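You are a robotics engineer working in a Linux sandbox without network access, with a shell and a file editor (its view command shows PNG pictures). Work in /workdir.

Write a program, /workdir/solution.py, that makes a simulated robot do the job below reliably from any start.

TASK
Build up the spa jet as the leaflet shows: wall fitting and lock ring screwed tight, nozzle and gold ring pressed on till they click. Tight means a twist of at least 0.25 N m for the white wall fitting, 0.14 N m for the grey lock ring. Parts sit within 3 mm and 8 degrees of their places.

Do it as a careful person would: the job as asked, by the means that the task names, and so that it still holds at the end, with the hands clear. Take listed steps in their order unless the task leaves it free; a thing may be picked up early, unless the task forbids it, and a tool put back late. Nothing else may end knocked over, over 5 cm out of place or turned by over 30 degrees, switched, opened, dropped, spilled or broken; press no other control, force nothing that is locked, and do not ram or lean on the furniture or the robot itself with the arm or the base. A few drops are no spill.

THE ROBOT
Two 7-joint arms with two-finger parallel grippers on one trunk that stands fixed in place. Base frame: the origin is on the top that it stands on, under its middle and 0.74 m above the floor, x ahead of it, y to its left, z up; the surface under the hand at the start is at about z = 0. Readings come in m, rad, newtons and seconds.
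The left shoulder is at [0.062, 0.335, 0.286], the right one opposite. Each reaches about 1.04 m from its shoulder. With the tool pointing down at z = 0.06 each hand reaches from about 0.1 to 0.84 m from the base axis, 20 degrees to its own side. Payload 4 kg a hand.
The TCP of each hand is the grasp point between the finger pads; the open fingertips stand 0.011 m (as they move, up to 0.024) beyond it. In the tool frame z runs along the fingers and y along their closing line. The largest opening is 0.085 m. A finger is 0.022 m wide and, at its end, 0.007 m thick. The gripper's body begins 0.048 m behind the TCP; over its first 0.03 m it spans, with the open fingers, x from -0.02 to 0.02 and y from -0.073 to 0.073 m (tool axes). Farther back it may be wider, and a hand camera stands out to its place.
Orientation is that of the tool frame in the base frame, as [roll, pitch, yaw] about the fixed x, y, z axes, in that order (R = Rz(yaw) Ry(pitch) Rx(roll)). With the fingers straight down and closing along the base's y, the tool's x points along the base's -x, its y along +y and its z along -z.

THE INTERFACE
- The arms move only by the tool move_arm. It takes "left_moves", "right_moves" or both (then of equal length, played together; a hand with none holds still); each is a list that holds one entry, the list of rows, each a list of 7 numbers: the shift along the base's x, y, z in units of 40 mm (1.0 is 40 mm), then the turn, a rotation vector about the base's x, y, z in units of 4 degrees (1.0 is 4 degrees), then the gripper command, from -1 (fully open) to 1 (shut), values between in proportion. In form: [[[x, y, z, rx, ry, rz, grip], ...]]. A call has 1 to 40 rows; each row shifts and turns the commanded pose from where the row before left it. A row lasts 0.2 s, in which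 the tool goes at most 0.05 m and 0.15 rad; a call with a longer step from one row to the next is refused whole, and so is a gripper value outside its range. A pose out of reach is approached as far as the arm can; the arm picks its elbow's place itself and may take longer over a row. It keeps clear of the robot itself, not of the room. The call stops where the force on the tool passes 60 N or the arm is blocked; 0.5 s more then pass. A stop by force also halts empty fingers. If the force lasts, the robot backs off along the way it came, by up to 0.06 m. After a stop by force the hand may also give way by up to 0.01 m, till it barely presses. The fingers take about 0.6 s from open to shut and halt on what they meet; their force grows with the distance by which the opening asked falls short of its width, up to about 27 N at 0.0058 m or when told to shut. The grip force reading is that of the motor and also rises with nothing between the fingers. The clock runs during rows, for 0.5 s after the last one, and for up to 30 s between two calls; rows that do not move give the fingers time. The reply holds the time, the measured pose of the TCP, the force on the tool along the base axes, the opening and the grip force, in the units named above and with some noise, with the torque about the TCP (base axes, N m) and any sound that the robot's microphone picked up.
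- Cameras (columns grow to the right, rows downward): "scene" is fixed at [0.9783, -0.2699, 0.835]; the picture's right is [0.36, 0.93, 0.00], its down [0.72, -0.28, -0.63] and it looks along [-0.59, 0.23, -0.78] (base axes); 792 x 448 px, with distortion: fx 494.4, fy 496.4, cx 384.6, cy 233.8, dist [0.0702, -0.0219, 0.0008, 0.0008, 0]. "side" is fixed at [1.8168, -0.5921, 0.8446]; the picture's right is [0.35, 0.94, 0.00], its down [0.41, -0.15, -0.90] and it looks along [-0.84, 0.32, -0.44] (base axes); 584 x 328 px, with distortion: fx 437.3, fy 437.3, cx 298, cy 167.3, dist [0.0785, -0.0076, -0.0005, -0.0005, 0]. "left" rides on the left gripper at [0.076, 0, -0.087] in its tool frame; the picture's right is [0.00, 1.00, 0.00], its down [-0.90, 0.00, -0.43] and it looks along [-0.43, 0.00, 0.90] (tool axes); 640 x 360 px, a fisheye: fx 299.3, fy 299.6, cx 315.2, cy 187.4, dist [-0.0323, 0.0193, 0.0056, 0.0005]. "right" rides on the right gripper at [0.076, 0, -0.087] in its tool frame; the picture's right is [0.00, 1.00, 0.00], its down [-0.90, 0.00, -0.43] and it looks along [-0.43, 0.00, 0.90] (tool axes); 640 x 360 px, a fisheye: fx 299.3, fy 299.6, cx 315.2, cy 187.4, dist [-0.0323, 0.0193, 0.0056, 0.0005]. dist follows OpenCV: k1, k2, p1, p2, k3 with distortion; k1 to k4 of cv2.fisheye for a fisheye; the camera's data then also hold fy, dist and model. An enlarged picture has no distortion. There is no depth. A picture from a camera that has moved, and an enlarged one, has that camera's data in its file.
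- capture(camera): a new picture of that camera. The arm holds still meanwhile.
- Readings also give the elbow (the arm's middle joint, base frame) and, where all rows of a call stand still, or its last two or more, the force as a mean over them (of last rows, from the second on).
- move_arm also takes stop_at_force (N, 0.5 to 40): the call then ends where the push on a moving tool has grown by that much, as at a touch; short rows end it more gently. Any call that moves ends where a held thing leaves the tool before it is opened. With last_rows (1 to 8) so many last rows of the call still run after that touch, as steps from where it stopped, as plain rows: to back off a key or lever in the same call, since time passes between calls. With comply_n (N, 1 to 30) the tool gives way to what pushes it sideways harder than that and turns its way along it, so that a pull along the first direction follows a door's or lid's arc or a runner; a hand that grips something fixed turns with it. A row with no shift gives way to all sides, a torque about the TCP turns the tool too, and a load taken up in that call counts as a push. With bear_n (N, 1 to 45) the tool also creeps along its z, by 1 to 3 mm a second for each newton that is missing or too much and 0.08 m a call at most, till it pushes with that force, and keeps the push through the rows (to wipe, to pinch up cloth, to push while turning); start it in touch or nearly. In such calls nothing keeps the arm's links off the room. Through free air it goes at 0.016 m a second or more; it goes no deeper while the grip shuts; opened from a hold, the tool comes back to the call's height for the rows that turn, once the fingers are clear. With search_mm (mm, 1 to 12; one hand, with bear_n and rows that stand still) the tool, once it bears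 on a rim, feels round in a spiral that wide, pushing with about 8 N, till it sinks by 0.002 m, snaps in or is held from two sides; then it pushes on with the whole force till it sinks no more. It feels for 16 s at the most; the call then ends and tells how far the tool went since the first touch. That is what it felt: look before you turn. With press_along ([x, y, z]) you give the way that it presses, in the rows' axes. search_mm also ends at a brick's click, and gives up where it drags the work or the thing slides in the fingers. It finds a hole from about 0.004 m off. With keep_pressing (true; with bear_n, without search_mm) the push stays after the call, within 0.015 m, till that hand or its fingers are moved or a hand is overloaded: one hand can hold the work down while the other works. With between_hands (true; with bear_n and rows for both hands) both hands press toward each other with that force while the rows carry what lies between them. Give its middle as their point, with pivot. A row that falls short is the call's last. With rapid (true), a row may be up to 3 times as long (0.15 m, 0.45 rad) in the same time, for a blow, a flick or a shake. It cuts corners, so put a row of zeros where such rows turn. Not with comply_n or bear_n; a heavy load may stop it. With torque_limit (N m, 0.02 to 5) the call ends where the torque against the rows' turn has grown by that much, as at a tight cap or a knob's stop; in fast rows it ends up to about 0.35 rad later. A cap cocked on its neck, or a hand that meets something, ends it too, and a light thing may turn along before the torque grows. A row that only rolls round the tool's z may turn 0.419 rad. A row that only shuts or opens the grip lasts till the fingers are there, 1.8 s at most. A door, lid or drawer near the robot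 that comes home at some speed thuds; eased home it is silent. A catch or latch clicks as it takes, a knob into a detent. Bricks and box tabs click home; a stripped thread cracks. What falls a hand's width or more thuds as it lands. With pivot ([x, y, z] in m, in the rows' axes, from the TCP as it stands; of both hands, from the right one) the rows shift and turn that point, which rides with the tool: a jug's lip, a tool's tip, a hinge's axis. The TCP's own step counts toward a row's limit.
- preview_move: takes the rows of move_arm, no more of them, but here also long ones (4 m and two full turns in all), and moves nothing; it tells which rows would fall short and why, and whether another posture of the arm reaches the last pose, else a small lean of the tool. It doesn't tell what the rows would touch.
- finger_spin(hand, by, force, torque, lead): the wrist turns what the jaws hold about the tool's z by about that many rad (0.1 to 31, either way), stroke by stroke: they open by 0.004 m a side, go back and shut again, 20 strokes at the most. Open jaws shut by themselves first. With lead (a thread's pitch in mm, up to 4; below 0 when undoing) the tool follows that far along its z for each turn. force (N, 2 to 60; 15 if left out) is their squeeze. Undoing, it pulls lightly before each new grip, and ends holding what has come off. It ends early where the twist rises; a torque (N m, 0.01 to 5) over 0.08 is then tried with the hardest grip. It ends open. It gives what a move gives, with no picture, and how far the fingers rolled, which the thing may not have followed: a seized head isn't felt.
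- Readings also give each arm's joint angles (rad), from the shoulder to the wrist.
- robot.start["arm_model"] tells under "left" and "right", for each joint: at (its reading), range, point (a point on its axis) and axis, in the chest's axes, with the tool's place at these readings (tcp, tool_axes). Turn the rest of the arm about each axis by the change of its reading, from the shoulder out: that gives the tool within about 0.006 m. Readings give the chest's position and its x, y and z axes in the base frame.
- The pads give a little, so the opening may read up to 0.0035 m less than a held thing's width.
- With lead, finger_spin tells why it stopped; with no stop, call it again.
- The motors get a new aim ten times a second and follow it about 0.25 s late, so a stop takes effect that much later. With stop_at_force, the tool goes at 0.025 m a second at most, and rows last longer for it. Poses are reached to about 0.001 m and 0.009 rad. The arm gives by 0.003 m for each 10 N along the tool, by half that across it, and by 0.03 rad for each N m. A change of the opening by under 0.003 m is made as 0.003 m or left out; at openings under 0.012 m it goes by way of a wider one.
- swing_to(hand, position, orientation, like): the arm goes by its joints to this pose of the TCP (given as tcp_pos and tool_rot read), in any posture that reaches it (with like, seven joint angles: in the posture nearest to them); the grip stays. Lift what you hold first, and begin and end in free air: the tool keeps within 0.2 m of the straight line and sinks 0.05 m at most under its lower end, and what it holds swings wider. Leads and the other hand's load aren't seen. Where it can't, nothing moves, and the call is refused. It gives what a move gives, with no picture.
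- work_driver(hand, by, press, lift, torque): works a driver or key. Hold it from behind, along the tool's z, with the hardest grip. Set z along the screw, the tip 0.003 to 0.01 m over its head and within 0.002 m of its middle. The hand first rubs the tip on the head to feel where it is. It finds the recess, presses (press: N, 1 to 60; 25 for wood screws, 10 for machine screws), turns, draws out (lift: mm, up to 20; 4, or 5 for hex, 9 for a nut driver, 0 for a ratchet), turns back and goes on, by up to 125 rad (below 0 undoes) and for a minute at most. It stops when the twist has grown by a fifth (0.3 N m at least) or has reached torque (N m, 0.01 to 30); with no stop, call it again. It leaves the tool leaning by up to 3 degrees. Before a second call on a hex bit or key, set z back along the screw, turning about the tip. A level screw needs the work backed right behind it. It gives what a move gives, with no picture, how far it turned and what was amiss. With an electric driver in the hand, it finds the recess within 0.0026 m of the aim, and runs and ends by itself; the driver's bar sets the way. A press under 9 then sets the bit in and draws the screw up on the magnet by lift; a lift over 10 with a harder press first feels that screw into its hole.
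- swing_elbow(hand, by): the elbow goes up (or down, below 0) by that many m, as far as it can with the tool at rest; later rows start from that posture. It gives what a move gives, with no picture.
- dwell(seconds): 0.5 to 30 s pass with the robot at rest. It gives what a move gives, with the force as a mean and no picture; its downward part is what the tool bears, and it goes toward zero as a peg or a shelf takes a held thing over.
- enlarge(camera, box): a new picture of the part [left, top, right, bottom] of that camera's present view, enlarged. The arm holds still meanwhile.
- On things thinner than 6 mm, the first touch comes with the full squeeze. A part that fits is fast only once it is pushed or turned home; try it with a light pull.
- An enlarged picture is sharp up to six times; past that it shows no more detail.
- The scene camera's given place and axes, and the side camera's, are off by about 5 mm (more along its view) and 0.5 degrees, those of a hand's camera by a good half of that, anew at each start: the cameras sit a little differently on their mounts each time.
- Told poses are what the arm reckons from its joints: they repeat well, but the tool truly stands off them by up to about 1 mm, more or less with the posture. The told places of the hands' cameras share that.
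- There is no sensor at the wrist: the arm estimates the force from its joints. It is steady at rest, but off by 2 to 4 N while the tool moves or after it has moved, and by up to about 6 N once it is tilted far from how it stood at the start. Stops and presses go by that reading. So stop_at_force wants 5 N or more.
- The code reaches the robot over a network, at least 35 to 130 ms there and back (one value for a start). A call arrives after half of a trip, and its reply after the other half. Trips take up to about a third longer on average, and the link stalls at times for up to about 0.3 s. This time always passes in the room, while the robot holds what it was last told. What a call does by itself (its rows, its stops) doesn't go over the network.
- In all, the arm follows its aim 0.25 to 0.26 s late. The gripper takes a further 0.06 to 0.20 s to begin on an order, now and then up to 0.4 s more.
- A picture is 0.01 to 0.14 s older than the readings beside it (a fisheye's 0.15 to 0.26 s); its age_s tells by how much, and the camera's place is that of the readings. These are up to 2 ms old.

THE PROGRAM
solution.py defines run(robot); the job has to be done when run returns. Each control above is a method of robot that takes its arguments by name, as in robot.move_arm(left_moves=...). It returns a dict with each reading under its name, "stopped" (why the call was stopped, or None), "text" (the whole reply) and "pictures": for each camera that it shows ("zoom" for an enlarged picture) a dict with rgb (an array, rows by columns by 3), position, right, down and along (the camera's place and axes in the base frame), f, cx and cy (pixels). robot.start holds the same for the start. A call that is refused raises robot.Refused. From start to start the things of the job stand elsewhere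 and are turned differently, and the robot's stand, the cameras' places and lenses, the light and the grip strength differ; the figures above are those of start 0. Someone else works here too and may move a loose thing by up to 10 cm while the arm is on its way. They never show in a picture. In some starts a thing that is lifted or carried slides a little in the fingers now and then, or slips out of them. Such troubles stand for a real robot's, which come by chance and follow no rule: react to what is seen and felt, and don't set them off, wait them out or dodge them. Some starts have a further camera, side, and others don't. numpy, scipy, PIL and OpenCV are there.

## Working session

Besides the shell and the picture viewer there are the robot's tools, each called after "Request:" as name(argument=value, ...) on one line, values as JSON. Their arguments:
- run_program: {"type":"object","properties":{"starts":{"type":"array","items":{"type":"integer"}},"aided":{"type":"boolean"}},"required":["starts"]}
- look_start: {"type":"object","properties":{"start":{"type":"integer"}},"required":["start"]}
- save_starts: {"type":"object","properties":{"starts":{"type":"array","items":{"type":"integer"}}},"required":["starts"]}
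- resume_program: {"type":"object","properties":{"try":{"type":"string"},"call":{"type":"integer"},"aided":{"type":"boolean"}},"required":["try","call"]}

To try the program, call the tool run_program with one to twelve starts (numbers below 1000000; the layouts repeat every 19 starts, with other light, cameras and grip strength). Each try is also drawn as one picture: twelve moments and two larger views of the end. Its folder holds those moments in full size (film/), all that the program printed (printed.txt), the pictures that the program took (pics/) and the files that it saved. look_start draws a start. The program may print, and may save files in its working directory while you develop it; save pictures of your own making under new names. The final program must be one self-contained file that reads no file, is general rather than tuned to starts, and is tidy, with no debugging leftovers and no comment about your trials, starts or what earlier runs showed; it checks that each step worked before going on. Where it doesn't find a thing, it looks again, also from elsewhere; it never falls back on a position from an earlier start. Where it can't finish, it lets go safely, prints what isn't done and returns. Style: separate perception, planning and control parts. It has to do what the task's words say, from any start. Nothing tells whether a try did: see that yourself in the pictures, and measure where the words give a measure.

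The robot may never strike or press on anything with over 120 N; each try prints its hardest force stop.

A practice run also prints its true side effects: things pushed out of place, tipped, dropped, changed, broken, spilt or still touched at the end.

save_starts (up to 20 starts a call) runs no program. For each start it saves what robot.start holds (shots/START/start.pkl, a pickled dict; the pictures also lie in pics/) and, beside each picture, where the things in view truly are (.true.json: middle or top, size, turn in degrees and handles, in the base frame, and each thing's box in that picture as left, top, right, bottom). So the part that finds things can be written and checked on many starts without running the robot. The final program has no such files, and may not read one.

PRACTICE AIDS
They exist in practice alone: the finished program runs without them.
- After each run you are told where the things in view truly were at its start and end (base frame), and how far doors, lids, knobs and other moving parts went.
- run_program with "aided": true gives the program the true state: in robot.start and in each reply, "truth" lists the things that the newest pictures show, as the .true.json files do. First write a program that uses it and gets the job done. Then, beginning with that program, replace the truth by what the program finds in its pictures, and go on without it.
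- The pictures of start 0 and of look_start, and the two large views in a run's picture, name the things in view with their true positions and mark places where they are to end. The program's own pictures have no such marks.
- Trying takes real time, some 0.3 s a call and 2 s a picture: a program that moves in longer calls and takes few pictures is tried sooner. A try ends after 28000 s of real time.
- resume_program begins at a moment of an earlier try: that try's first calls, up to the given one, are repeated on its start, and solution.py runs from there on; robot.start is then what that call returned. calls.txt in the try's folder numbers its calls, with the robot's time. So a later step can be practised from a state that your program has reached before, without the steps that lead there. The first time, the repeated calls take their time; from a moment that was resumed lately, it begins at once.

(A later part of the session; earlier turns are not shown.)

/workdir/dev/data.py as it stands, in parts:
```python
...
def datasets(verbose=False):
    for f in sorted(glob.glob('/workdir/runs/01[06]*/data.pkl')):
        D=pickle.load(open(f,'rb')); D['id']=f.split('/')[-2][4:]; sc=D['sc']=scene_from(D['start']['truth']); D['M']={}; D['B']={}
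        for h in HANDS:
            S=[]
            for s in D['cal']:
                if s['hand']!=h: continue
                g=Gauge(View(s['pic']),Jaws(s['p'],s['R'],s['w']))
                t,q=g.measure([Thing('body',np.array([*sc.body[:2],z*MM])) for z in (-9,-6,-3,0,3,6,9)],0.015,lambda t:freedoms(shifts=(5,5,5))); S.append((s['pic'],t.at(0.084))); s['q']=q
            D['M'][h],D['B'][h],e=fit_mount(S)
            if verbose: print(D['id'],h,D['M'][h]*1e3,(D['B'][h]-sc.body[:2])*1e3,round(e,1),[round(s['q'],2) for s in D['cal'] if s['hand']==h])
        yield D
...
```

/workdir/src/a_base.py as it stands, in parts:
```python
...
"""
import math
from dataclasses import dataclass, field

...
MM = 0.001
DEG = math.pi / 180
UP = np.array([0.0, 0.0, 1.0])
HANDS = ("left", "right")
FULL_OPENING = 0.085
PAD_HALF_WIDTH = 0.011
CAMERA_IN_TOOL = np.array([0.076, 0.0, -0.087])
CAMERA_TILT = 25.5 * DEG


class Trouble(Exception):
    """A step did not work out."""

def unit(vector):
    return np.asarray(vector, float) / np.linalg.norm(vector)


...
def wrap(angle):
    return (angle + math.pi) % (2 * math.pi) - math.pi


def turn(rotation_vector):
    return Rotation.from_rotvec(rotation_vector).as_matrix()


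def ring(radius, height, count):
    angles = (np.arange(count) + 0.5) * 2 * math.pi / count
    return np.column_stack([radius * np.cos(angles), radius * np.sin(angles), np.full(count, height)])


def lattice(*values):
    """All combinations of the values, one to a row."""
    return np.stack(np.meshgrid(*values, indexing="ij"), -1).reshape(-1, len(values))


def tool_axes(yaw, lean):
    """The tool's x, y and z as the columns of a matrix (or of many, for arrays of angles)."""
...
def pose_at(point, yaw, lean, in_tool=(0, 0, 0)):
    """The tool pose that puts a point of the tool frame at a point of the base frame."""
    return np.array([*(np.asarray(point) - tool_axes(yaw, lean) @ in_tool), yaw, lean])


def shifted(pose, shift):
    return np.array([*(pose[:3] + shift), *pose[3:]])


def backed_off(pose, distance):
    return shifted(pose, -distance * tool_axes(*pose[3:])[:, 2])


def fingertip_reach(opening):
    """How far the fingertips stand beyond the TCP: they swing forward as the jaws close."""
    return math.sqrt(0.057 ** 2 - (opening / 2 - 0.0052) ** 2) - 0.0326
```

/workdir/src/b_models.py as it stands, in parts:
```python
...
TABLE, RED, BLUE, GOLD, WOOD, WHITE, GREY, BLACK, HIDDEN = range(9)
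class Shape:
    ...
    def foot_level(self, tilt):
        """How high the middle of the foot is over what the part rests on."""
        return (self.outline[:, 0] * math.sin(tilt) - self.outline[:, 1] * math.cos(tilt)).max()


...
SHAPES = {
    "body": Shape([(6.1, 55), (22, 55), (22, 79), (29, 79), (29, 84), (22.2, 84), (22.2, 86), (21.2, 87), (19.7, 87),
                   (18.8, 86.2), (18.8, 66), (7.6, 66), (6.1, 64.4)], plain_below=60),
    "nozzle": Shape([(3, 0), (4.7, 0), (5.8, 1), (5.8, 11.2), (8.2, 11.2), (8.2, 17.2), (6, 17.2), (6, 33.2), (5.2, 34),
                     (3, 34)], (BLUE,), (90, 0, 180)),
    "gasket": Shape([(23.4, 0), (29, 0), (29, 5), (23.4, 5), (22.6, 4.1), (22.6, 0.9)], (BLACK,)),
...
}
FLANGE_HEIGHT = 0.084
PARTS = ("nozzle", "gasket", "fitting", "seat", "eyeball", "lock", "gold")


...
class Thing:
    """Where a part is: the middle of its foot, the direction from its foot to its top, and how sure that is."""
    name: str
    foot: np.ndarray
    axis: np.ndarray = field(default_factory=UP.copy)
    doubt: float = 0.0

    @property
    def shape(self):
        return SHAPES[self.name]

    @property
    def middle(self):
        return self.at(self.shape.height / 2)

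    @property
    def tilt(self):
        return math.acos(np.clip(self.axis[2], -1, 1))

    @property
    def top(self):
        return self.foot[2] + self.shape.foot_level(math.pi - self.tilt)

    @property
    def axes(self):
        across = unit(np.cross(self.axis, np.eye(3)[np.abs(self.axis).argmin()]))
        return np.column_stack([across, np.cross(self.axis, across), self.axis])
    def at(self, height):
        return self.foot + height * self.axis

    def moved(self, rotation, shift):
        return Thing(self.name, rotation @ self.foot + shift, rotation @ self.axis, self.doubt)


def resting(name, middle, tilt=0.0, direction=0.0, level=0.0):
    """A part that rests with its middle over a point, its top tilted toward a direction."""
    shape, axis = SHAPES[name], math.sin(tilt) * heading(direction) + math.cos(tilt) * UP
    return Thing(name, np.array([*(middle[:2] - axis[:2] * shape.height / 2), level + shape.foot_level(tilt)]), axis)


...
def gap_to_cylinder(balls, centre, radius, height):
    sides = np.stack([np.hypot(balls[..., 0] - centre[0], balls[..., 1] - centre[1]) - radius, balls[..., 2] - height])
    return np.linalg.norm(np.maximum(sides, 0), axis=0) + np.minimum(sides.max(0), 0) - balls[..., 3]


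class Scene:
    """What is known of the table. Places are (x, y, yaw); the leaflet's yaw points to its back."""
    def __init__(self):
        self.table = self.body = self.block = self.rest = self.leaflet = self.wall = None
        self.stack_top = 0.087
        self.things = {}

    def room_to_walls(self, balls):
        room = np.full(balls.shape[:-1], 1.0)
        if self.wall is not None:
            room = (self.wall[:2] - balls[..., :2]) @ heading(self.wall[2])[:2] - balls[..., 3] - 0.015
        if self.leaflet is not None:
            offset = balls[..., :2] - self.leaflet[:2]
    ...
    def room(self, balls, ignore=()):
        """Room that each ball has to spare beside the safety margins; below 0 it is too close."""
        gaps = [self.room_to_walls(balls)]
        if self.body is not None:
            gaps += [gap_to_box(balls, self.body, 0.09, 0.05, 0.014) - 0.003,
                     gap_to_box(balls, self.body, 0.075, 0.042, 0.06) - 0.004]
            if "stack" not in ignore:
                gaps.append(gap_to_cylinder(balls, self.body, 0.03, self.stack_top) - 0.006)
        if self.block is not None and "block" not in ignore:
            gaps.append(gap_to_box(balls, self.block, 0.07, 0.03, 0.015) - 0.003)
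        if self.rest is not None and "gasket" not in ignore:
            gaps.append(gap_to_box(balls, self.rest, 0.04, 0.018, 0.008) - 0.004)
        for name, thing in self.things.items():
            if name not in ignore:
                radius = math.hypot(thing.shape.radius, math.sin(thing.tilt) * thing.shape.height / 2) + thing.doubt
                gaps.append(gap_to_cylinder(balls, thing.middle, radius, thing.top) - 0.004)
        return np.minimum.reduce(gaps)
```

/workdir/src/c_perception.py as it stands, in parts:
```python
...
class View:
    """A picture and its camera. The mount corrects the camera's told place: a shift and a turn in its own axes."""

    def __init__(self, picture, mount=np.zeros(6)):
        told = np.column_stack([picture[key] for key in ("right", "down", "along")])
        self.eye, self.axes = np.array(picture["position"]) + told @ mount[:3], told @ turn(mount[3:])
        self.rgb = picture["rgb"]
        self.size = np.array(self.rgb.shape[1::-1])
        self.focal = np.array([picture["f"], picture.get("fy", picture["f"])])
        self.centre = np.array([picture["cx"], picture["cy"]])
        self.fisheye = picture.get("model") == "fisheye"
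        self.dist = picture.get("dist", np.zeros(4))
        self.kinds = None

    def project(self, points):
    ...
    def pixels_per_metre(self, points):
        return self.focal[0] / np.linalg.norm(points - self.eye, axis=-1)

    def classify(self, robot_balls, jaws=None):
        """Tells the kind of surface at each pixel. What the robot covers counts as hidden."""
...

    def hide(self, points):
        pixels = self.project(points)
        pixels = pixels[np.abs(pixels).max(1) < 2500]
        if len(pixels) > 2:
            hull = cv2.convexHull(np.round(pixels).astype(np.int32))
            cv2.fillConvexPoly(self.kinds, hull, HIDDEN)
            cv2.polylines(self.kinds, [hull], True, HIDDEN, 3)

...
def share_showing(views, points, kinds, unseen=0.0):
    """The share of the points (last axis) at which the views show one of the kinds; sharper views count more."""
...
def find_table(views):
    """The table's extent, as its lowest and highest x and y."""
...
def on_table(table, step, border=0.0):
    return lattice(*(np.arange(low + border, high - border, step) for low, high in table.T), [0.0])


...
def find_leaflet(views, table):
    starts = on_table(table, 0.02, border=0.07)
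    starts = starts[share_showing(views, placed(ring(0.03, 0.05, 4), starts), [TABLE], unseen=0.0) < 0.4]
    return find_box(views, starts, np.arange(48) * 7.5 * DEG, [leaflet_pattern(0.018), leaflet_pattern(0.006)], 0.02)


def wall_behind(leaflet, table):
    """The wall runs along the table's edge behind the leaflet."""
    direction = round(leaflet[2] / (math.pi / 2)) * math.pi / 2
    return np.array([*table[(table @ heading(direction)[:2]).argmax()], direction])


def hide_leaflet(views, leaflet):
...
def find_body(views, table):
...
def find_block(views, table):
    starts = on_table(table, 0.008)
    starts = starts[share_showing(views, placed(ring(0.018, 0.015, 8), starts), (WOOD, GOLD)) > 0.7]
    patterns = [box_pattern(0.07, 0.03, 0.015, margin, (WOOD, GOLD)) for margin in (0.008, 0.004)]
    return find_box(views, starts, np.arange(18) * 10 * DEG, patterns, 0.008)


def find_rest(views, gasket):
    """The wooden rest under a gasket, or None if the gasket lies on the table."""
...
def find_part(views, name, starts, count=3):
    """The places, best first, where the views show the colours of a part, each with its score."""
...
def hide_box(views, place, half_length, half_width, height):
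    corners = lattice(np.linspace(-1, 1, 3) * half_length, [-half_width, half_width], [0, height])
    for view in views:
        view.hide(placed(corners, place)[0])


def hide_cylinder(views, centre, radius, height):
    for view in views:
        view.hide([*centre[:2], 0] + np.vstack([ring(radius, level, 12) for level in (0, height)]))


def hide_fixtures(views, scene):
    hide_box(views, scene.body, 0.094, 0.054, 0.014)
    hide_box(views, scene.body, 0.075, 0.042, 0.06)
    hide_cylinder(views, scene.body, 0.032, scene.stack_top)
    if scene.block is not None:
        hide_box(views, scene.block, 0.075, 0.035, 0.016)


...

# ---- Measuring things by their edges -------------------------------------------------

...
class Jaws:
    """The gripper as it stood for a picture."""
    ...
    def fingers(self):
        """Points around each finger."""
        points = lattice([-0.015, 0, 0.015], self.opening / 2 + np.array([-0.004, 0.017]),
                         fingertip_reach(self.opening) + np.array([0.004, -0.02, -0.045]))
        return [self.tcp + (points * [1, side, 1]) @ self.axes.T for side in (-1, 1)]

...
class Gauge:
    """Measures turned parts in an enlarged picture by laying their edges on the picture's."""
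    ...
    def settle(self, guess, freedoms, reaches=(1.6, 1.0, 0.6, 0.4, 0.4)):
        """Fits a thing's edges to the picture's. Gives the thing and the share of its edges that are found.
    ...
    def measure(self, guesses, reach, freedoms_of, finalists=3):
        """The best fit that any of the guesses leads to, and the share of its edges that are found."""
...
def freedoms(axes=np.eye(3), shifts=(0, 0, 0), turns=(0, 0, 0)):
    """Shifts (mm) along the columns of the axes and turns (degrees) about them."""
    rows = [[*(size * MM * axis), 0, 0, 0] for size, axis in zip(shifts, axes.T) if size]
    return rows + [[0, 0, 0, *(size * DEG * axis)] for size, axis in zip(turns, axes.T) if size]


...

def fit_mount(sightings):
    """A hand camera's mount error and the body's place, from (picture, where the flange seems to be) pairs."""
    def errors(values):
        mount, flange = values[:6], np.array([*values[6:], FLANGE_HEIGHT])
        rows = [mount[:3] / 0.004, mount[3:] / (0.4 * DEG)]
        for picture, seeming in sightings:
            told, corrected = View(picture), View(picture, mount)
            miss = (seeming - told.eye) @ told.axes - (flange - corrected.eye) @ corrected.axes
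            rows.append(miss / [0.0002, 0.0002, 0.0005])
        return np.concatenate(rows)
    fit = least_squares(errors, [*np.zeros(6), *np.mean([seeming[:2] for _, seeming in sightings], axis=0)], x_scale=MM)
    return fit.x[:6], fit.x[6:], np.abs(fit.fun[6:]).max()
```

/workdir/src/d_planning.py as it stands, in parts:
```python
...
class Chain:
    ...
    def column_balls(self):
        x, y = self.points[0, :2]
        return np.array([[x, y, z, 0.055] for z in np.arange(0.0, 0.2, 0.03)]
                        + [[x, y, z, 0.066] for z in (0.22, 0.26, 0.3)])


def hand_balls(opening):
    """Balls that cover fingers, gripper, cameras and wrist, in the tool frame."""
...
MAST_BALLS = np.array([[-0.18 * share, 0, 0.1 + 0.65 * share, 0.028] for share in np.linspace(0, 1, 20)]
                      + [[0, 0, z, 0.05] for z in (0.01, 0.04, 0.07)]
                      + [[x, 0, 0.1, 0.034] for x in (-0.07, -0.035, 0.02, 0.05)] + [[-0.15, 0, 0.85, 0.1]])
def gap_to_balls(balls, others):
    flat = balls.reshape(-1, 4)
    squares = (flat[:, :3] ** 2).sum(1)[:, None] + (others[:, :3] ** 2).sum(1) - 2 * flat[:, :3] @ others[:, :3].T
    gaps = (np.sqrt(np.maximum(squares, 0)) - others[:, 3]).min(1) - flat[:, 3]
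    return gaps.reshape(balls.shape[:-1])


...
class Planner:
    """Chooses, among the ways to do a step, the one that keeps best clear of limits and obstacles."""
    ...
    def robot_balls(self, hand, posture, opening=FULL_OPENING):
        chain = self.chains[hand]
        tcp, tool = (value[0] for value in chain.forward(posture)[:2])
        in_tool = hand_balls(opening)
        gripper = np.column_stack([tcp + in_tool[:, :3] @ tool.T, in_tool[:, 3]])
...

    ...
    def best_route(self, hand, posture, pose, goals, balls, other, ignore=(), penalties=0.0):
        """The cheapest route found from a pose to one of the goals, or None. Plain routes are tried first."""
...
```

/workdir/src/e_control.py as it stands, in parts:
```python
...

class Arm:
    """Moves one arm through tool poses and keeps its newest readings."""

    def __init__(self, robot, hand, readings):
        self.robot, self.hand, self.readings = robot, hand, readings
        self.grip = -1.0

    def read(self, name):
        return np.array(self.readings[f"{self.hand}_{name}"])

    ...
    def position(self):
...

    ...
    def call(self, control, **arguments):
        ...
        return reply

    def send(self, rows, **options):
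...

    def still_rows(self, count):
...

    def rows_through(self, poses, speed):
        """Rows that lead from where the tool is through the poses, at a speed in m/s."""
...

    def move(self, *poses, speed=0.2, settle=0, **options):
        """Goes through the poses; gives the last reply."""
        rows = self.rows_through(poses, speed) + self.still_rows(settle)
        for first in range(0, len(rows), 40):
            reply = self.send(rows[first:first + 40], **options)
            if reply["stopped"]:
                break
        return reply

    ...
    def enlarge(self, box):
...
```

```bash
cd /workdir && python3 - <<'EOF'
s=open('src/c_perception.py').read()
a=s.index("def hide_fixtures"); b=s.index("# ---- Measuring")
s=s[:a]+'''def sight(views, scene, name, starts):
    """The places where the views show a part, once all that is known and might look like it is covered."""
    views = [view.copy() for view in views]
    if scene.leaflet is not None:
        hide_leaflet(views, scene.leaflet)
    if name not in ("seat", "nozzle"):
        hide_box(views, scene.body, 0.094, 0.054, 0.014)
        hide_box(views, scene.body, 0.075, 0.042, 0.06)
        hide_cylinder(views, scene.body, 0.032, scene.stack_top)
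        if scene.block is not None and name in ("gold", "gasket", "eyeball"):
            hide_box(views, scene.block, 0.075, 0.035, 0.016)
        if scene.rest is not None and name in ("gold", "eyeball"):
            hide_box(views, scene.rest, 0.046, 0.024, 0.008)
        for thing in scene.things.values():
            if thing.name != name:
                hide_cylinder(views, thing.middle, thing.spread + 0.004, thing.top)
    inside = ((starts[:, :2] > scene.table[0] + 0.045) & (starts[:, :2] < scene.table[1] - 0.045)).all(1)
    return [place for place, _ in find_part(views, name, starts[inside])]


def around(point, reach, step=0.003):
    offsets = np.arange(-reach, reach + step / 2, step)
    return lattice(point[0] + offsets, point[1] + offsets, [0.0])


def note_sighting(views, scene, name, place):
    scene.things[name] = resting(name, place)
    scene.things[name].doubt = 0.016 if name == "nozzle" else 0.008
    if name == "gasket":
        scene.rest = find_rest(views, scene.things[name])
        scene.things[name].foot[2] = 0.0 if scene.rest is None else REST_HEIGHT


def follow_moved_parts(view, scene, leave_out):
    """Notes anew the parts whose places the view shows as bare table."""
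    for name, thing in list(scene.things.items()):
        if name != leave_out and share_showing([view], thing.middle + ring(0.6 * thing.shape.radius, 0, 12), [TABLE]) > 0.85:
            for place in sight([view], scene, name, around(thing.middle, 0.12, 0.004))[:1]:
                note_sighting([view], scene, name, place)


'''+s[b:]
s=s.replace('''    def hide(self, points):''','''    def copy(self):
        other = copy.copy(self)
        other.kinds = self.kinds.copy()
        return other

    def hide(self, points):''')
s=s.replace('''def fit_mount(''','''def resting_guesses(name, place, level):
    """A part at a place in each of the ways that it can rest."""
    return [resting(name, place, tilt, direction, level) for tilt in SHAPES[name].tilts
            for direction in (np.arange(24) * 15 * DEG if math.sin(tilt) > 0.1 else [0.0])]


def fit_mount(''')
open('src/c_perception.py','w').write(s)
s=open('src/a_base.py').read()
s=s.replace("import math\n","import copy\nimport math\n")
s=s.replace('''def unit(''','''class OutOfReach(Trouble):
    """There is no safe route for a move."""


def unit(''',1)
open('src/a_base.py','w').write(s)
s=open('src/b_models.py').read()
s=s.replace("FLANGE_HEIGHT = 0.084\n","FLANGE_HEIGHT = 0.084\nREST_HEIGHT = 0.008\n")
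s=s.replace('''    @property
    def axes(self):
        across''','''    @property
    def bottom(self):
        return self.foot[2] - self.shape.foot_level(self.tilt)

    @property
    def spread(self):
        """The radius about its middle that it may take up on the table."""
        return math.hypot(self.shape.radius, math.sin(self.tilt) * self.shape.height / 2) + self.doubt

    @property
    def axes(self):
        across''')
s=s.replace('''                radius = math.hypot(thing.shape.radius, math.sin(thing.tilt) * thing.shape.height / 2) + thing.doubt
                gaps.append(gap_to_cylinder(balls, thing.middle, radius, thing.top) - 0.004)
''','''                gaps.append(gap_to_cylinder(balls, thing.middle, thing.spread, thing.top) - 0.004)
''')
s=s.replace('''        self.stack_top = 0.087
        self.things = {}
''','''        self.things = {}
        self.stack = [Thing("body", np.zeros(3))]

    @property
    def stack_top(self):
        return max(thing.top for thing in self.stack)
''')
open('src/b_models.py','w').write(s)
EOF
cat >> src/d_planning.py <<'EOF'


# ---- Grasps and set-downs ------------------------------------------------------------

# For each part: its width in the jaws, the height of its waist, and that of the fingertips when it is fitted.
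HOLDS = {"nozzle": (0.012, 0.028, 0.027), "gasket": (0.008, 0.003, 0.0), "fitting": (0.0564, 0.0175, 0.0135),
         "seat": (0.0315, 0.009, 0.0125), "eyeball": (0.0138, 0.0173, 0.030), "lock": (0.049, 0.016, 0.008),
         "gold": (0.0575, 0.006, 0.002)}
GASKET_WALL = 0.0248
YAWS = np.arange(24) * 15 * DEG
LEANS = np.array([0, -15, 15, -30, 30, -42, 42, -52, 52]) * DEG


@dataclass
class Grasp:
    """A tool pose round a part, the width it finds there, and the tilt that the part is to be set down with."""
    pose: np.ndarray
    width: float
    penalty: float = 0.0
    next_tilt: float = 0.0


def grasp_at(thing, yaw, lean, side=0, **more):
    """The pads cover the part's waist, and their lowest corner stays just clear of what it rests on."""
    width, waist, tip_height = HOLDS[thing.name]
    if thing.tilt < 20 * DEG and lean == 0:
        point = thing.at(tip_height)
        in_tool = [0, side * GASKET_WALL, fingertip_reach(width)]
        return Grasp(pose_at(point, yaw, lean, in_tool), width, **more)
    if thing.name == "eyeball":
        width = 2 * thing.shape.radius
    low_side = 0.008 * np.clip(lean / (30 * DEG), -1, 1)
    clear = thing.bottom + (0.0 if side else 0.0018) + (PAD_HALF_WIDTH - abs(low_side)) * abs(math.sin(lean))
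    point = thing.at(waist)
    point[2] = max(point[2] - 0.008, clear)
    return Grasp(pose_at(point, yaw, lean, [low_side, side * GASKET_WALL, fingertip_reach(width)]), width, **more)


def fitting_grasps(thing):
    """Grasps from straight above on an upright part."""
    return [grasp_at(thing, yaw, 0, side) for yaw in YAWS for side in ((-1, 1) if thing.name == "gasket" else (0,))]


def fetching_grasps(thing):
    """Grasps with which a part can be brought to a better place as it is."""
    if math.sin(thing.tilt) < 0.35:
        yaws = YAWS
    else:
        yaws = math.atan2(thing.axis[1], thing.axis[0]) + np.array([0, math.pi])
    return [grasp_at(thing, yaw, lean, side, penalty=4 * abs(lean), next_tilt=thing.tilt)
            for lean in LEANS for yaw in yaws for side in ((-1, 1) if thing.name == "gasket" else (0,))]


def righting_grasps(thing):
    """Leaning grasps that turn a lying part upright, or one that is upside down onto its side."""
    if math.sin(thing.tilt) < 0.35:
        directions, next_tilt = YAWS, max(tilt for tilt in thing.shape.tilts if tilt < 3)
    else:
        directions, next_tilt = [math.atan2(thing.axis[1], thing.axis[0])], 0.0
    return [grasp_at(thing, direction + (sense < 0) * math.pi, sense * (offset - (thing.tilt - next_tilt) / 2),
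                     penalty=5 * abs(offset), next_tilt=next_tilt)
            for direction in directions for sense in (1, -1) for offset in np.array([0, 7, -7]) * DEG]


def opening_for(thing):
    return 0.02 if thing.name == "gasket" else min(FULL_OPENING, 2 * thing.shape.radius + 0.018)


def approach(grasp, thing):
    """The pose from which the jaws come down round a part, and the grasp's own."""
    tips = grasp.pose[2] - fingertip_reach(opening_for(thing)) * math.cos(grasp.pose[4])
    lift = max(thing.top - tips, 0) + 0.012 + PAD_HALF_WIDTH * abs(math.sin(grasp.pose[4]))
    return [shifted(backed_off(grasp.pose, 0.01), lift * UP), shifted(grasp.pose, 0.002 * UP)]


def upright_lean(held):
    """The lean of the tool at which a held part (given in the tool frame) stands upright."""
    return math.atan2(-held.axis[0], -held.axis[2])


def held_balls(held):
    """Points round a held part, as small balls of the tool frame."""
    outline = cv2.convexHull(np.float32(held.shape.outline))[:, 0]
    points = held.foot + np.vstack([ring(radius, height, 8) for radius, height in outline[:: len(outline) // 5 + 1]]) @ held.axes.T
    return np.column_stack([points, np.full(len(points), 0.0005)])


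def free_spots(scene, shoulders, count=5):
    """Places on the table with much room round them, where a hand can work from straight above."""
    spots = on_table(scene.table, 0.025, border=0.1)
    balls = np.column_stack([spots[:, :2], np.zeros((len(spots), 2))])
    room = np.minimum(scene.room(balls), gap_to_balls(balls, np.vstack([MAST_BALLS, [[*at[:2], 0, 0.1] for at in shoulders]])))
    distances = np.array([np.linalg.norm(spots[:, :2] - at[:2], axis=1) for at in shoulders])
    worth = np.minimum(room, 0.1) - 0.5 * np.maximum(np.abs(distances - 0.45).min(0) - 0.06, 0) \
        - 0.05 * np.linalg.norm(spots[:, :2] - scene.body[:2], axis=1)
    chosen = []
    while len(chosen) < count and worth.max() > -1:
        chosen.append(spots[worth.argmax()])
        worth[np.linalg.norm(spots - chosen[-1], axis=1) < 0.07] = -1
    return chosen


def set_down_poses(held, spot, tilt):
    """Tool poses at which a held part rests on a spot with the given tilt."""
    lean = min((wrap(upright_lean(held) - sense * tilt) for sense in (1, -1)), key=abs)
    poses = []
    for yaw in YAWS:
        thing = held.moved(tool_axes(yaw, lean), np.zeros(3))
        poses.append(np.array([*(spot[:2] - thing.middle[:2]), -thing.bottom, yaw, lean]))
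    return poses
EOF
python3 - <<'EOF'
s=open('/workdir/src/e_control.py').read()
a=s.index("    def __init__"); 
s=s.replace('''    """Moves one arm through tool poses and keeps its newest readings."""''','''    """Moves one arm through tool poses, takes its camera's pictures and keeps its newest readings."""''')
s=s.replace('''        self.grip = -1.0
''','''        self.grip, self.mount, self.parked = -1.0, np.zeros(6), False
        self.held = self.held_width = self.body_axis = None
''',1)
a=s.index("    def move(self")
s=s[:a]+'''    def move(self, *poses, speed=0.2, settle=1, **options):
        """Goes through the poses. Tells whether it ended on a touch that was asked for."""
        rows = self.rows_through(poses, speed) + self.still_rows(settle)
        self.parked = False
        for first in range(0, len(rows), 40):
            stopped = self.send(rows[first:first + 40], **options)["stopped"]
            self.check_hold()
            if stopped and "stop_at_force" in options:
                return True
            if stopped:
                raise Trouble(stopped)
        if np.linalg.norm(self.position - poses[-1][:3]) > 0.01:
            raise Trouble(f"the {self.hand} arm fell short")
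        return False

    def move_exactly(self, pose, tolerance=0.3 * MM):
        for _ in range(4):
            self.move(pose, speed=0.06)
            if np.linalg.norm((self.position - pose[:3]) * [1, 1, 0.5]) < tolerance:
                break

    def feel_down(self, distance, force=5):
        """Goes slowly down till it touches, by the distance at most. Tells whether it touched."""
        return self.move(shifted(self.pose, -distance * UP), speed=0.008, settle=0, stop_at_force=force)

    def bear_down(self, force, rows=8, **options):
        reply = self.send(self.still_rows(rows), bear_n=force, press_along=[0, 0, -1], **options)
        self.check_hold()
        return reply

    def set_opening(self, opening):
        self.grip = float(np.clip(1 - 2 * opening / FULL_OPENING, -1, 1))
        self.held = None
        self.send(self.still_rows(1))

    def check_hold(self):
        if self.held is not None and self.opening < self.held_width - 0.004:
            name, self.held = self.held.name, None
            raise Trouble(f"the {name} slipped out of the fingers")

    def in_tool(self, thing):
        return thing.moved(self.axes.T, -self.axes.T @ self.position)

    def in_base(self, thing):
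        return thing.moved(self.axes, self.position)

    @property
    def jaws(self):
        return Jaws(self.position, self.axes, self.opening)

    def enlarged(self, point, radius):
        """An enlarged picture of what lies within the radius of a point."""
        camera = dict(self.robot.start["pictures"][self.hand])
        right, down, along = (self.axes @ CAMERA_AXES).T
        camera.update(position=self.position + self.axes @ CAMERA_IN_TOOL, right=right, down=down, along=along)
        view = View(camera, self.mount)
        half = max(45.0, radius * view.pixels_per_metre(point))
        centre = np.clip(view.project(point), 30, view.size - 30)
        box = [*np.maximum(centre - half, 0), *np.minimum(centre + half, view.size)]
        return self.robot.enlarge(camera=self.hand, box=[int(edge) for edge in box])["pictures"]["zoom"]

    def gauge(self, point, radius, others=()):
        return Gauge(View(self.enlarged(point, radius), self.mount), self.jaws, others)


class Bench:
    """Both arms at the table. One works at a time, and the other waits high up on its own side."""

    def __init__(self, robot):
        readings = dict(robot.start)
        self.robot, self.scene = robot, Scene()
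        self.planner = Planner(robot.start, self.scene)
        self.arms = [Arm(robot, hand, readings) for hand in HANDS]

    def other(self, arm):
        return self.arms[1 - self.arms.index(arm)]

    def balls_of(self, arm):
        return self.planner.robot_balls(arm.hand, arm.posture, arm.opening)

    def view(self, picture, arm=None):
        """A picture with its kinds of surface told apart."""
        robot = np.vstack([MAST_BALLS, *map(self.balls_of, self.arms)])
        return View(picture, arm.mount).classify(robot, arm.jaws) if arm else View(picture).classify(robot)

    def capture(self, arm=None):
        camera = arm.hand if arm else "scene"
        return self.view(self.robot.capture(camera=camera)["pictures"][camera], arm)

    def route(self, arm, goals, ignore=(), penalties=0.0, opening=None, alone=False):
        balls = hand_balls(arm.opening if opening is None else opening)
        if arm.held is not None:
            balls = np.vstack([balls, held_balls(arm.held)])
        other = self.other(arm)
        in_the_way = self.planner.chains[other.hand].column_balls() if alone else self.balls_of(other)
        return self.planner.best_route(arm.hand, arm.posture, arm.pose, goals, balls, in_the_way, ignore, penalties)

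    def follow(self, arm, route):
        """Goes as far as the goal's first pose, and gives all the goal's poses."""
        arm.move(*route.poses[1:5], speed=0.2 if arm.held is None else 0.15, settle=2)
        return route.poses[4:]

    def park(self, arm):
        if not arm.parked:
            side = 1 if arm.hand == "left" else -1
            goals = [[[x, side * y, z, side * yaw * DEG, (lean if yaw < 90 else -lean) * DEG]]
                     for x, y, z, lean in PARKING for yaw in (0, 25, -25, 130, 155, 180, 205)]
            route = self.route(arm, goals)
            if route is None:
                raise OutOfReach(f"the {arm.hand} arm can't get out of the way")
            self.follow(arm, route)
            arm.parked = True

    def go(self, arms, goals, opening=None, **options):
        """Takes the best placed of the arms to one of the goals. Gives that arm, the goal's poses and its number."""
        if len(arms) > 1:
            routes = {arm: self.route(arm, goals, opening=opening, alone=not self.other(arm).parked, **options) for arm in arms}
            arms = sorted((arm for arm in arms if routes[arm]), key=lambda arm: routes[arm].cost + 0.3 * arm.parked)
        for arm in arms:
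            self.park(self.other(arm))
            route = self.route(arm, goals, opening=opening, **options)
            if route is not None:
                if opening is not None and abs(opening - arm.opening) > 0.002:
                    arm.set_opening(opening)
                return arm, self.follow(arm, route), route.choice
        raise OutOfReach("there is no safe route")
'''
s=s.replace("class Arm:","PARKING = ((0.42, 0.3, 0.78, 65), (0.52, 0.3, 0.72, 65), (0.42, 0.36, 0.7, 50), (0.55, 0.36, 0.68, 80))\n\n\nclass Arm:",1)
open('/workdir/src/e_control.py','w').write(s)
s=open('/workdir/src/a_base.py').read()
s=s.replace("CAMERA_TILT = 25.5 * DEG\n","CAMERA_AXES = np.array([[0.0, -0.902, -0.431], [1.0, 0.0, 0.0], [0.0, -0.431, 0.902]])\n")
open('/workdir/src/a_base.py','w').write(s)
EOF
cat > src/f_job.py <<'EOF'


# ======================================================================================
# The job
# ======================================================================================

GOOD_FIT = 0.55


class Finder:
    """Finds the things on the table and measures where the loose parts lie."""

    def __init__(self, bench):
        self.bench, self.scene = bench, bench.scene
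        self.surveys, self.leads = 0, {}

    def read_start_pictures(self):
        pictures = self.bench.robot.start["pictures"]
        views = [self.bench.view(pictures[arm.hand], arm) for arm in self.bench.arms] + [self.bench.view(pictures["scene"])]
        self.find_surroundings(views)

    def find_surroundings(self, views):
        scene = self.scene
        scene.table = find_table(views)
        if scene.table is None:
            raise Trouble("the table is not to be seen")
        leaflet = find_leaflet(views, scene.table)
        if leaflet is not None:
            scene.leaflet, scene.wall = leaflet, wall_behind(leaflet, scene.table)

    def overview(self):
        """Pictures of the whole table from both hands; each time from other places."""
        views, variant = [], self.surveys % 3
        self.surveys += 1
        for arm in sorted(self.bench.arms, key=lambda arm: arm.parked):
            side = 1 if arm.hand == "left" else -1
            for ahead, lean in ((0.24, -20), (0.48, 5)):
                offsets = lattice([0, 0.04, -0.04], [0, -0.06, -0.14], [0, 0.3, -0.3])
                goals = [[pose_at([ahead + x + 0.07 * variant, side * (0.14 + y - 0.1 * (variant == 1)), 0.48],
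                                  side * (yaw + 0.4 * variant), lean * DEG, CAMERA_IN_TOOL)] for x, y, yaw in offsets]
                try:
                    self.bench.go([arm], goals, FULL_OPENING, penalties=np.abs(offsets) @ [6, 5, 1])
                    views.append(self.bench.capture(arm))
                except OutOfReach:
                    pass
        return views + [self.bench.capture()] * (variant > 0 or len(views) < 4)

    def survey(self):
        """Finds the fixtures and all the parts."""
        scene = self.scene
        for _ in range(3):
            views = self.overview()
            self.find_surroundings(views)
            if scene.leaflet is not None:
                hide_leaflet(views, scene.leaflet)
            scene.body, scene.block = find_body(views, scene.table), find_block(views, scene.table)
            if scene.body is not None:
                return self.note_parts(views, PARTS)
        raise Trouble("the jet body is not to be found")

    def note_parts(self, views, names):
        for name in names:
            self.scene.things.pop(name, None)
        for name in sorted(names, key=("seat", "nozzle", "gold", "gasket", "fitting", "lock", "eyeball").index):
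            self.leads[name] = sight(views, self.scene, name, on_table(self.scene.table, 0.004))
            if self.leads[name]:
                note_sighting(views, self.scene, name, self.leads[name].pop(0))

    def calibrate(self, arm):
        """Learns the hand camera's mount, and where this arm has the body's axis, from all round the flange."""
        side, sightings = (1 if arm.hand == "left" else -1), []
        for yaw, distance in ((20, 0.075), (110, 0.04), (200, 0.075), (280, 0.04)):
            flange = np.array([*self.scene.body[:2], FLANGE_HEIGHT])
            goals = [[pose_at(flange, side * (yaw + offset) * DEG, 0, [0, 0, distance])] for offset in (0, -20, 20, -40, 40)]
            try:
                self.bench.go([arm], goals, FULL_OPENING, penalties=np.array([0, 0.5, 0.5, 1, 1]))
            except OutOfReach:
                continue
            picture = arm.enlarged(flange, 0.046)
            guesses = [Thing("body", flange + (offset * MM - FLANGE_HEIGHT) * UP) for offset in range(-9, 10, 3)]
            body, quality = Gauge(View(picture), arm.jaws).measure(guesses, 0.018, lambda _: freedoms(shifts=(5, 5, 5)))
            if quality > 0.65:
                sightings.append((picture, body.at(FLANGE_HEIGHT)))
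        if len(sightings) < 2:
            raise Trouble(f"the {arm.hand} hand can't measure the jet body")
        arm.mount, axis = fit_mount(sightings)
        arm.body_axis, self.scene.body[:2] = np.append(axis, 0.0), axis

    def hover(self, place, distance):
        poses = lattice(LEANS, YAWS[::2])
        goals = [[pose_at([*place[:2], 0.025], yaw, lean, [0, 0, distance])] for lean, yaw in poses]
        return self.bench.go(self.bench.arms, goals, FULL_OPENING, penalties=4 * np.abs(poses[:, 0]))[0]

    def inspect(self, name, place):
        """Looks closely at a place, and follows the part if it shows nearby. Gives the part or None."""
        distances = [0.075, 0.18]
        for _ in range(5):
            arm = self.hover(place, distances[0])
            view = self.bench.capture(arm)
            follow_moved_parts(view, self.scene, name)
            seen = sight([view], self.scene, name, around(place, 0.13))
            seen = [spot for spot in seen if np.linalg.norm(spot[:2] - place[:2]) < 0.02] + seen
            if seen:
                note_sighting([view], self.scene, name, seen[0])
                shift, place = np.linalg.norm(seen[0][:2] - place[:2]), seen[0]
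                if shift > 0.025 or distances[0] > 0.1:
                    distances.insert(0, 0.075)
                    continue
            if distances.pop(0) < 0.1:
                gauge = arm.gauge(np.array([*place[:2], 0.015]), SHAPES[name].radius + 0.026)
                for level in (REST_HEIGHT, 0.0) if name == "gasket" else (0.0,):
                    thing, quality = gauge.measure(resting_guesses(name, place, level), 0.012, resting_freedoms)
                    if quality > GOOD_FIT:
                        return thing
            if not distances:
                break
        return None

    def locate(self, name):
        """Measures where a loose part lies. If it isn't where it was, the table is searched again."""
        for search in range(4):
            if search:
                fitted = [thing.name for thing in self.scene.stack]
                self.note_parts(self.overview(), [part for part in PARTS if part not in fitted])
            known = [self.scene.things[name].middle] if name in self.scene.things else []
            for place in known + self.leads.pop(name, []):
                try:
                    thing = self.inspect(name, place)
                except OutOfReach:
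                    continue
                if thing is not None:
                    self.scene.things[name] = thing
                    return thing
        raise Lost(f"the {name} is not to be found")


class Handler:
    """Picks up the parts, first bringing them upright and within easy reach if need be."""

    def __init__(self, bench, finder):
        self.bench, self.finder, self.scene = bench, finder, bench.scene

    def fetch(self, name):
        """Gives an arm that holds the part upright, from straight above."""
        for _ in range(6):
            thing = self.finder.locate(name)
            upright = thing.tilt < 20 * DEG
            try:
                arm, grasp = self.pick(thing, fitting_grasps(thing) if upright else righting_grasps(thing))
                if upright:
                    return arm
            except OutOfReach:
                arm, grasp = self.pick(thing, fetching_grasps(thing))
            self.set_down(arm, grasp.next_tilt)
        raise Trouble(f"the {name} won't stand upright within reach")

    def confirm(self, arm, thing):
        """Measures a part again just before it is gripped."""
        gauge = arm.gauge(thing.middle, thing.spread + 0.012)
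        seen, quality = gauge.measure([thing], 0.005, resting_freedoms)
        if quality < GOOD_FIT - 0.1 or np.linalg.norm(seen.middle - thing.middle) > 0.005:
            raise Trouble(f"the {thing.name} has been moved")
        return seen

    def pick(self, thing, grasps):
        name = thing.name
        arm, (above, _), choice = self.bench.go(self.bench.arms, [approach(grasp, thing) for grasp in grasps], opening_for(thing),
                                                ignore=[name], penalties=np.array([grasp.penalty for grasp in grasps]))
        grasp, seen = grasps[choice], self.confirm(arm, thing)
        pose = shifted(grasp.pose, (seen.middle - thing.middle) * [1, 1, 0])
        if arm.move(shifted(pose, 0.003 * UP), speed=0.025, settle=0, stop_at_force=8):
            raise Trouble(f"the fingers met something beside the {name}")
        if name == "gasket":
            arm.move_exactly(shifted(pose, 0.003 * UP), 0.6 * MM)
            if arm.feel_down(0.004):
                arm.move(shifted(arm.pose, 0.3 * MM * UP))
        else:
            arm.move_exactly(pose, 0.5 * MM)
        seen = self.confirm(arm, seen)
        arm.set_opening(0.0)
        arm.send(arm.still_rows(1))
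        if abs(arm.opening - grasp.width) > (0.006 if name == "nozzle" else 0.003):
            raise Trouble(f"the jaws did not close on the {name} as expected")
        arm.held, arm.held_width = arm.in_tool(seen), arm.opening
        if name != "gasket":
            arm.held.foot[1] -= arm.held.at(HOLDS[name][1])[1]
        self.measure_held(arm, just_gripped=True)
        arm.move(shifted(arm.pose, 0.012 * UP), shifted(above, 0.004 * UP), speed=0.06)
        return arm, grasp

    def measure_held(self, arm, just_gripped=False, gauge=None):
        """Measures how a part sits in the fingers."""
        thing = arm.in_base(arm.held)
        gauge = gauge or arm.gauge(thing.middle, thing.spread + 0.012)
        by_wall = thing.name == "gasket"
        slight = freedoms(arm.axes, (1.5, 1.5 if by_wall else 0.2, 0.3), (2 if by_wall else 0, 2, 0))
        if just_gripped:
            seen, quality = gauge.measure([thing], 0.002, lambda _: slight)
        else:
            seen, quality = gauge.settle(thing, slight, (0.6, 0.4, 0.4))
            if quality < 0.85 * arm.held_quality:
                pivot = arm.position + fingertip_reach(arm.opening) * 0.8 * arm.axes[:, 2]
                tips = [turn(angle * DEG * arm.axes[:, 1]) for angle in (0, -7, 7, -15, 15, -25, 25)]
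                guesses = [thing.moved(tip, pivot - tip @ pivot - drop * MM * UP) for tip in tips for drop in (-2, 0, 2, 4, 7)]
                loose = freedoms(arm.axes, (3, 1.5 if by_wall else 0.3, 2), (4 if by_wall else 1, 5, 2))
                seen, quality = gauge.measure(guesses, 0.005, lambda _: loose, finalists=6)
        if quality < GOOD_FIT - 0.15:
            raise Trouble(f"the {thing.name} does not sit well in the fingers")
        arm.held, arm.held_quality = arm.in_tool(seen), quality
        return seen

    def set_down(self, arm, tilt):
        """Sets the held part down on a free spot, with the given tilt."""
        name = arm.held.name
        self.scene.things.pop(name, None)
        shoulders = [chain.points[1] for chain in self.bench.planner.chains.values()]
        spots = free_spots(self.scene, shoulders)
        poses = [pose for spot in spots for pose in set_down_poses(arm.held, spot, tilt)]
        _, (above, _), choice = self.bench.go([arm], [[shifted(pose, 0.03 * UP), shifted(pose, 0.003 * UP)] for pose in poses],
                                              penalties=0.15 * (np.arange(len(poses)) // len(YAWS)))
        self.measure_held(arm)
        pose = set_down_poses(arm.held, spots[choice // len(YAWS)], tilt)[choice % len(YAWS)]
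        arm.move(shifted(pose, 0.008 * UP), speed=0.06)
        arm.feel_down(0.013)
        self.scene.things[name] = thing = arm.in_base(arm.held)
        arm.set_opening(opening_for(thing))
        arm.move(backed_off(arm.pose, 0.012), shifted(backed_off(arm.pose, 0.012), (thing.top + 0.005) * UP), speed=0.08)


# For each part: the height of its foot when it is home, and when it has only just gone in.
SEATS = {"nozzle": (0.0548, 0.063), "gasket": (0.084, 0.0885), "fitting": (0.076, 0.0848), "seat": (0.0967, 0.104),
         "eyeball": (0.104, 0.1065), "lock": (0.101, 0.1088), "gold": (0.119, 0.128)}
TWISTS = {"fitting": 0.34, "lock": 0.2}
THREAD_PITCH = 3.0


class Builder:
    """Puts the parts on the body one after the other, and checks each."""

    def __init__(self, robot):
        self.bench = Bench(robot)
        self.scene, self.finder = self.bench.scene, Finder(self.bench)
        self.handler = Handler(self.bench, self.finder)

    def stack_at(self, axis):
        return [thing.moved(np.eye(3), axis) for thing in self.scene.stack]

    def align(self, arm):
        """Measures the held part and the body in one picture. Gives the pose with the part's foot on the table under it."""
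        stack, thing = self.stack_at(arm.body_axis), arm.in_base(arm.held)
        middle = (thing.middle + arm.body_axis + 0.09 * UP) / 2
        gauge = arm.gauge(middle, 0.05)
        thing = self.handler.measure_held(arm, gauge=gauge)
        mark = stack.pop(3 if len(stack) > 3 else 0)
        gauge.others = stack + [thing]
        seen, quality = gauge.settle(mark, freedoms(shifts=(0.7, 0.7, 0.2)), (1.0, 0.6, 0.4, 0.4))
        axis = seen.foot * [1, 1, 0] if quality > GOOD_FIT else arm.body_axis
        return axis, pose_at(axis, arm.pose[3], upright_lean(arm.held), arm.held.foot)

    def foot_height(self, arm):
        return arm.in_base(arm.held).foot[2]

    def insert(self, arm):
        """Brings the held part onto the body till it has gone in and touches. Gives the body's axis."""
        name, top = arm.held.name, self.scene.stack_top
        home, entered = SEATS[name]
        self.scene.things.pop(name, None)
        goals = [[pose_at(arm.body_axis + height * UP, yaw, 0, arm.held.foot) for height in (top + 0.016, top + 0.008)] for yaw in YAWS]
        self.bench.go([arm], goals)
        for attempt in range(3):
            axis, pose = self.align(arm)
            arm.move_exactly(shifted(pose, (top + 0.004) * UP), 0.5 * MM)
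            if top > entered + 0.01:
                arm.move(shifted(pose, (entered + 0.006) * UP), speed=0.025, settle=0, stop_at_force=6)
                arm.move_exactly(shifted(pose, self.foot_height(arm) * UP))
            arm.feel_down(self.foot_height(arm) - home + 0.001)
            if self.foot_height(arm) < entered:
                return axis
            arm.move(shifted(pose, (top + 0.016) * UP), speed=0.06, settle=2)
        raise Trouble(f"the {name} won't go in")

    def withdraw(self, arm, opening, height):
        arm.set_opening(opening)
        arm.move(shifted(arm.pose, max(0.0, height + 0.04 - arm.position[2]) * UP), speed=0.08, settle=2)

    def press(self, arm, name, axis):
        for force in (12, 20, 30):
            reply = arm.bear_down(force)
            if "click" in reply["text"]:
                break
        self.withdraw(arm, 0.016 if name == "nozzle" else 0.08, self.scene.stack_top)

    def screw(self, arm, name, axis):
        foot = self.foot_height(arm)
        width, _, tip_height = HOLDS[name]
        arm.set_opening(width + 0.012)
        arm.move_exactly(pose_at(axis + (foot + tip_height) * UP, arm.pose[3], 0, [0, 0, fingertip_reach(width)]))
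        arm.call("finger_spin", hand=arm.hand, by=25, force=15, torque=TWISTS[name], lead=THREAD_PITCH)
        self.withdraw(arm, 0.08, SEATS[name][0] + SHAPES[name].height + 0.01)

    def check(self, arm, name, axis):
        """Measures a part on the body."""
        home = Thing(name, axis + SEATS[name][0] * UP)
        self.bench.go([arm], [[pose_at(home.at(home.shape.height), yaw, 0, [0, 0, 0.055])] for yaw in YAWS], FULL_OPENING)
        gauge = arm.gauge(home.middle, 0.045, self.stack_at(axis))
        guesses = [home.moved(np.eye(3), rise * MM * UP) for rise in (-2, 0, 2, 4, 6, 8)]
        return max((gauge.settle(guess, freedoms(shifts=(0.3, 0.3, 2), turns=(1, 1, 0))) for guess in guesses), key=lambda fit: fit[1])

    def add(self, name):
        arm = self.handler.fetch(name)
        axis = self.insert(arm)
        if name in TWISTS:
            self.screw(arm, name, axis)
        elif name in ("nozzle", "gold"):
            self.press(arm, name, axis)
        else:
            self.withdraw(arm, arm.opening + 0.012, SEATS[name][0] + SHAPES[name].height)
        thing, quality = self.check(arm, name, axis)
        self.scene.stack.append(Thing(name, thing.foot[2] * UP))

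    def build(self):
        self.finder.read_start_pictures()
        self.finder.survey()
        for arm in sorted(self.bench.arms, key=lambda arm: arm.parked):
            self.finder.calibrate(arm)
        for name in PARTS:
            for attempt in range(4):
                try:
                    self.add(name)
                    break
                except Lost:
                    raise
                except Trouble as trouble:
                    print(f"{name}: {trouble}")
                    for arm in self.bench.arms:
                        if not arm.parked:
                            arm.set_opening(min(0.085, arm.opening + 0.02))
                            arm.move(shifted(arm.pose, max(0, 0.12 - arm.position[2]) * UP))


def run(robot):
    Builder(robot).build()
EOF
python3 - <<'EOF'
s=open('/workdir/src/a_base.py').read()
s=s.replace('''def unit(''','''class Lost(Trouble):
    """A thing can't be found, so that trying again is of no use."""


def unit(''',1)
open('/workdir/src/a_base.py','w').write(s)
s=open('/workdir/src/c_perception.py').read()
s=s.replace("    return fit.x[:6], fit.x[6:], np.abs(fit.fun[6:]).max()","    return fit.x[:6], fit.x[6:]")
open('/workdir/src/c_perception.py','w').write(s)
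s=open('/workdir/dev/data.py').read()
s=s.replace("D['M'][h],D['B'][h],e=fit_mount(S)","D['M'][h],D['B'][h]=fit_mount(S); e=0")
open('/workdir/dev/data.py','w').write(s)
EOF
cat > dev/hook.py <<'EOF'


# ---- dev hook: logging only
import pickle,time,traceback,functools
_L=open('log.txt','w'); _S=dict(t=0,truth={},n=0,calls=0,depth=0); _PICS=[]
_N={'black gasket':'gasket','red ball seat':'seat','silver eyeball':'eyeball','blue nozzle':'nozzle','white wall fitting':'fitting','grey lock ring':'lock','gold face ring':'gold'}
def _log(*a): print(f"{_S['t']:6.1f} #{_S['calls']}",*a,file=_L,flush=True)
def _mm(v): return '['+' '.join(f'{x*1e3:.1f}' for x in v)+']'
def _th(t):
    if t is None: return 'None'
    T=_S['truth'].get(t.name); s=f"{t.name} foot{_mm(t.foot)} tilt{t.tilt/DEG:.1f}"
    return s+(f" err{_mm(t.middle-T['centre'])} ttilt{T['tilt']}" if T else '')
class _R:
    def __init__(s,r): s._r=r; s.start=r.start; s.Refused=r.Refused
    def __getattr__(s,k):
        f=getattr(s._r,k)
        def g(**a):
            r=f(**a); _S['calls']+=1; _S['t']=r.get('time_s',_S['t'])
            if k in('capture','enlarge'): _S['truth']={_N.get(t['name']):t for t in r.get('truth',[])}
            ex={x:v for x,v in r.items() if not x.startswith(('left_','right_','chest')) and x not in('text','truth','pictures','time_s','stopped','arm_model','taken') and 'joints allow' not in x and not x.startswith('stopped') and k not in('capture','enlarge')}
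            opt={x:v for x,v in a.items() if x in('bear_n','search_mm','torque','by')}
            if ex or opt or (r.get('stopped') and 'changed by as much' not in r['stopped']):
                h='left' if 'left_moves' in a or a.get('hand')=='left' else 'right'
                _log('    ',k,opt,'p',_mm(r[h+'_tcp_pos']),'F',r.get(h+'_contact_force'),'w',r[h+'_gripper_width'],(r.get('stopped') or '')[:110],ex)
            return r
        return g
def _wrap(cls,name,after=None,before=None):
    f=getattr(cls,name)
    @functools.wraps(f)
    def g(self,*a,**k):
        if before: _log(name,before(self,*a,**k))
        try: r=f(self,*a,**k)
        except Trouble as e:
            if not hasattr(e,'seen'): e.seen=1; _log('  !!',name,type(e).__name__,e)
            raise
        if after: _log(' ',name,after(self,r,*a,**k))
        return r
    setattr(cls,name,g)
def _keep(g,r,tag):
    import os
    os.makedirs('g',exist_ok=True)
    if not hasattr(g,'_id'): _S['n']+=1; g._id=_S['n']; cv2.imwrite(f"g/{g._id}.jpg",g.view.rgb[...,::-1],[1,95])
    v=g.view; _PICS.append(dict(id=g._id,t=_S['t'],eye=v.eye,axes=v.axes,focal=v.focal,centre=v.centre,jaws=(g.jaws.tcp,g.jaws.axes,g.jaws.opening),others=[(o.name,o.foot,o.axis) for o in g.others],thing=(r[0].name,r[0].foot,r[0].axis),q=r[1],tag=tag)); return f"g{g._id}/{len(_PICS)-1}"
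_in=[0]
_m0=Gauge.measure; _s0=Gauge.settle
def _measure(self,*a,**k):
    _in[0]+=1; r=_m0(self,*a,**k); _in[0]-=1; tag=_keep(self,r,'m')
    if r[0].name!='body' or r[1]<0.7: _log('   measure',tag,_th(r[0]),f'q{r[1]:.2f}')
    return r
def _settle(self,*a,**k):
    r=_s0(self,*a,**k)
    if not _in[0]:
        import sys; c=sys._getframe(1).f_code.co_name
        tag=_keep(self,r,'s')
        if c!='<genexpr>': _log('   settle',tag,_th(r[0]),f'q{r[1]:.2f}','moved',_mm(r[0].foot-a[0].foot))
    return r
Gauge.measure=_measure; Gauge.settle=_settle
_wrap(Finder,'survey',lambda s,r:f"body{np.round(s.scene.body,3)} "+' '.join(n+_mm(t.middle[:2]) for n,t in s.scene.things.items()))
_wrap(Finder,'overview',lambda s,r:len(r))
_wrap(Finder,'calibrate',lambda s,r,a:f"{a.hand} {_mm(a.mount)} {_mm(a.body_axis)}")
_wrap(Finder,'hover',lambda s,r,p,d:f"{r.hand} {_mm(p[:2])} {d} yaw{r.pose[3]/DEG:.0f} lean{r.pose[4]/DEG:.0f}")
_wrap(Finder,'locate'); _wrap(Bench,'park'); _wrap(Arm,'move'); _wrap(Handler,'confirm')
_wrap(Handler,'pick',lambda s,r,t,g:f"{r[0].hand} yaw{r[1].pose[3]/DEG:.0f} lean{r[1].pose[4]/DEG:.0f} w{r[0].opening*1e3:.1f} held{_mm(r[0].held.foot)} lean_up{upright_lean(r[0].held)/DEG:.1f}")
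_wrap(Handler,'set_down',lambda s,r,a,t:f"{_mm(a.position)} yaw{a.pose[3]/DEG:.0f} lean{a.pose[4]/DEG:.0f}")
_wrap(Arm,'feel_down',lambda s,r,*a,**k:f"touch={r} "+(f"foot{_mm(s.in_base(s.held).foot)}" if s.held else f"tips{(s.position[2]-fingertip_reach(s.opening))*1e3:.1f}"))
_wrap(Arm,'bear_down',lambda s,r,*a,**k:(f"foot{_mm(s.in_base(s.held).foot)}" if s.held else f"tips{(s.position[2]-fingertip_reach(s.opening))*1e3:.1f}"))
_wrap(Builder,'add',None,lambda s,n:'=========== '+n)
_wrap(Builder,'insert',lambda s,r,a:f"axis{_mm(r)}")
_wrap(Builder,'check',lambda s,r,*a,**k:f"{_th(r[0])} q{r[1]:.2f}")
_run=run
def run(robot):
    try: _run(_R(robot))
    except Exception: _log(traceback.format_exc())
    _log('END'); pickle.dump(_PICS,open('fits.pkl','wb'))
EOF
./build.sh dev/hook.py
```

```text
(no output)
```

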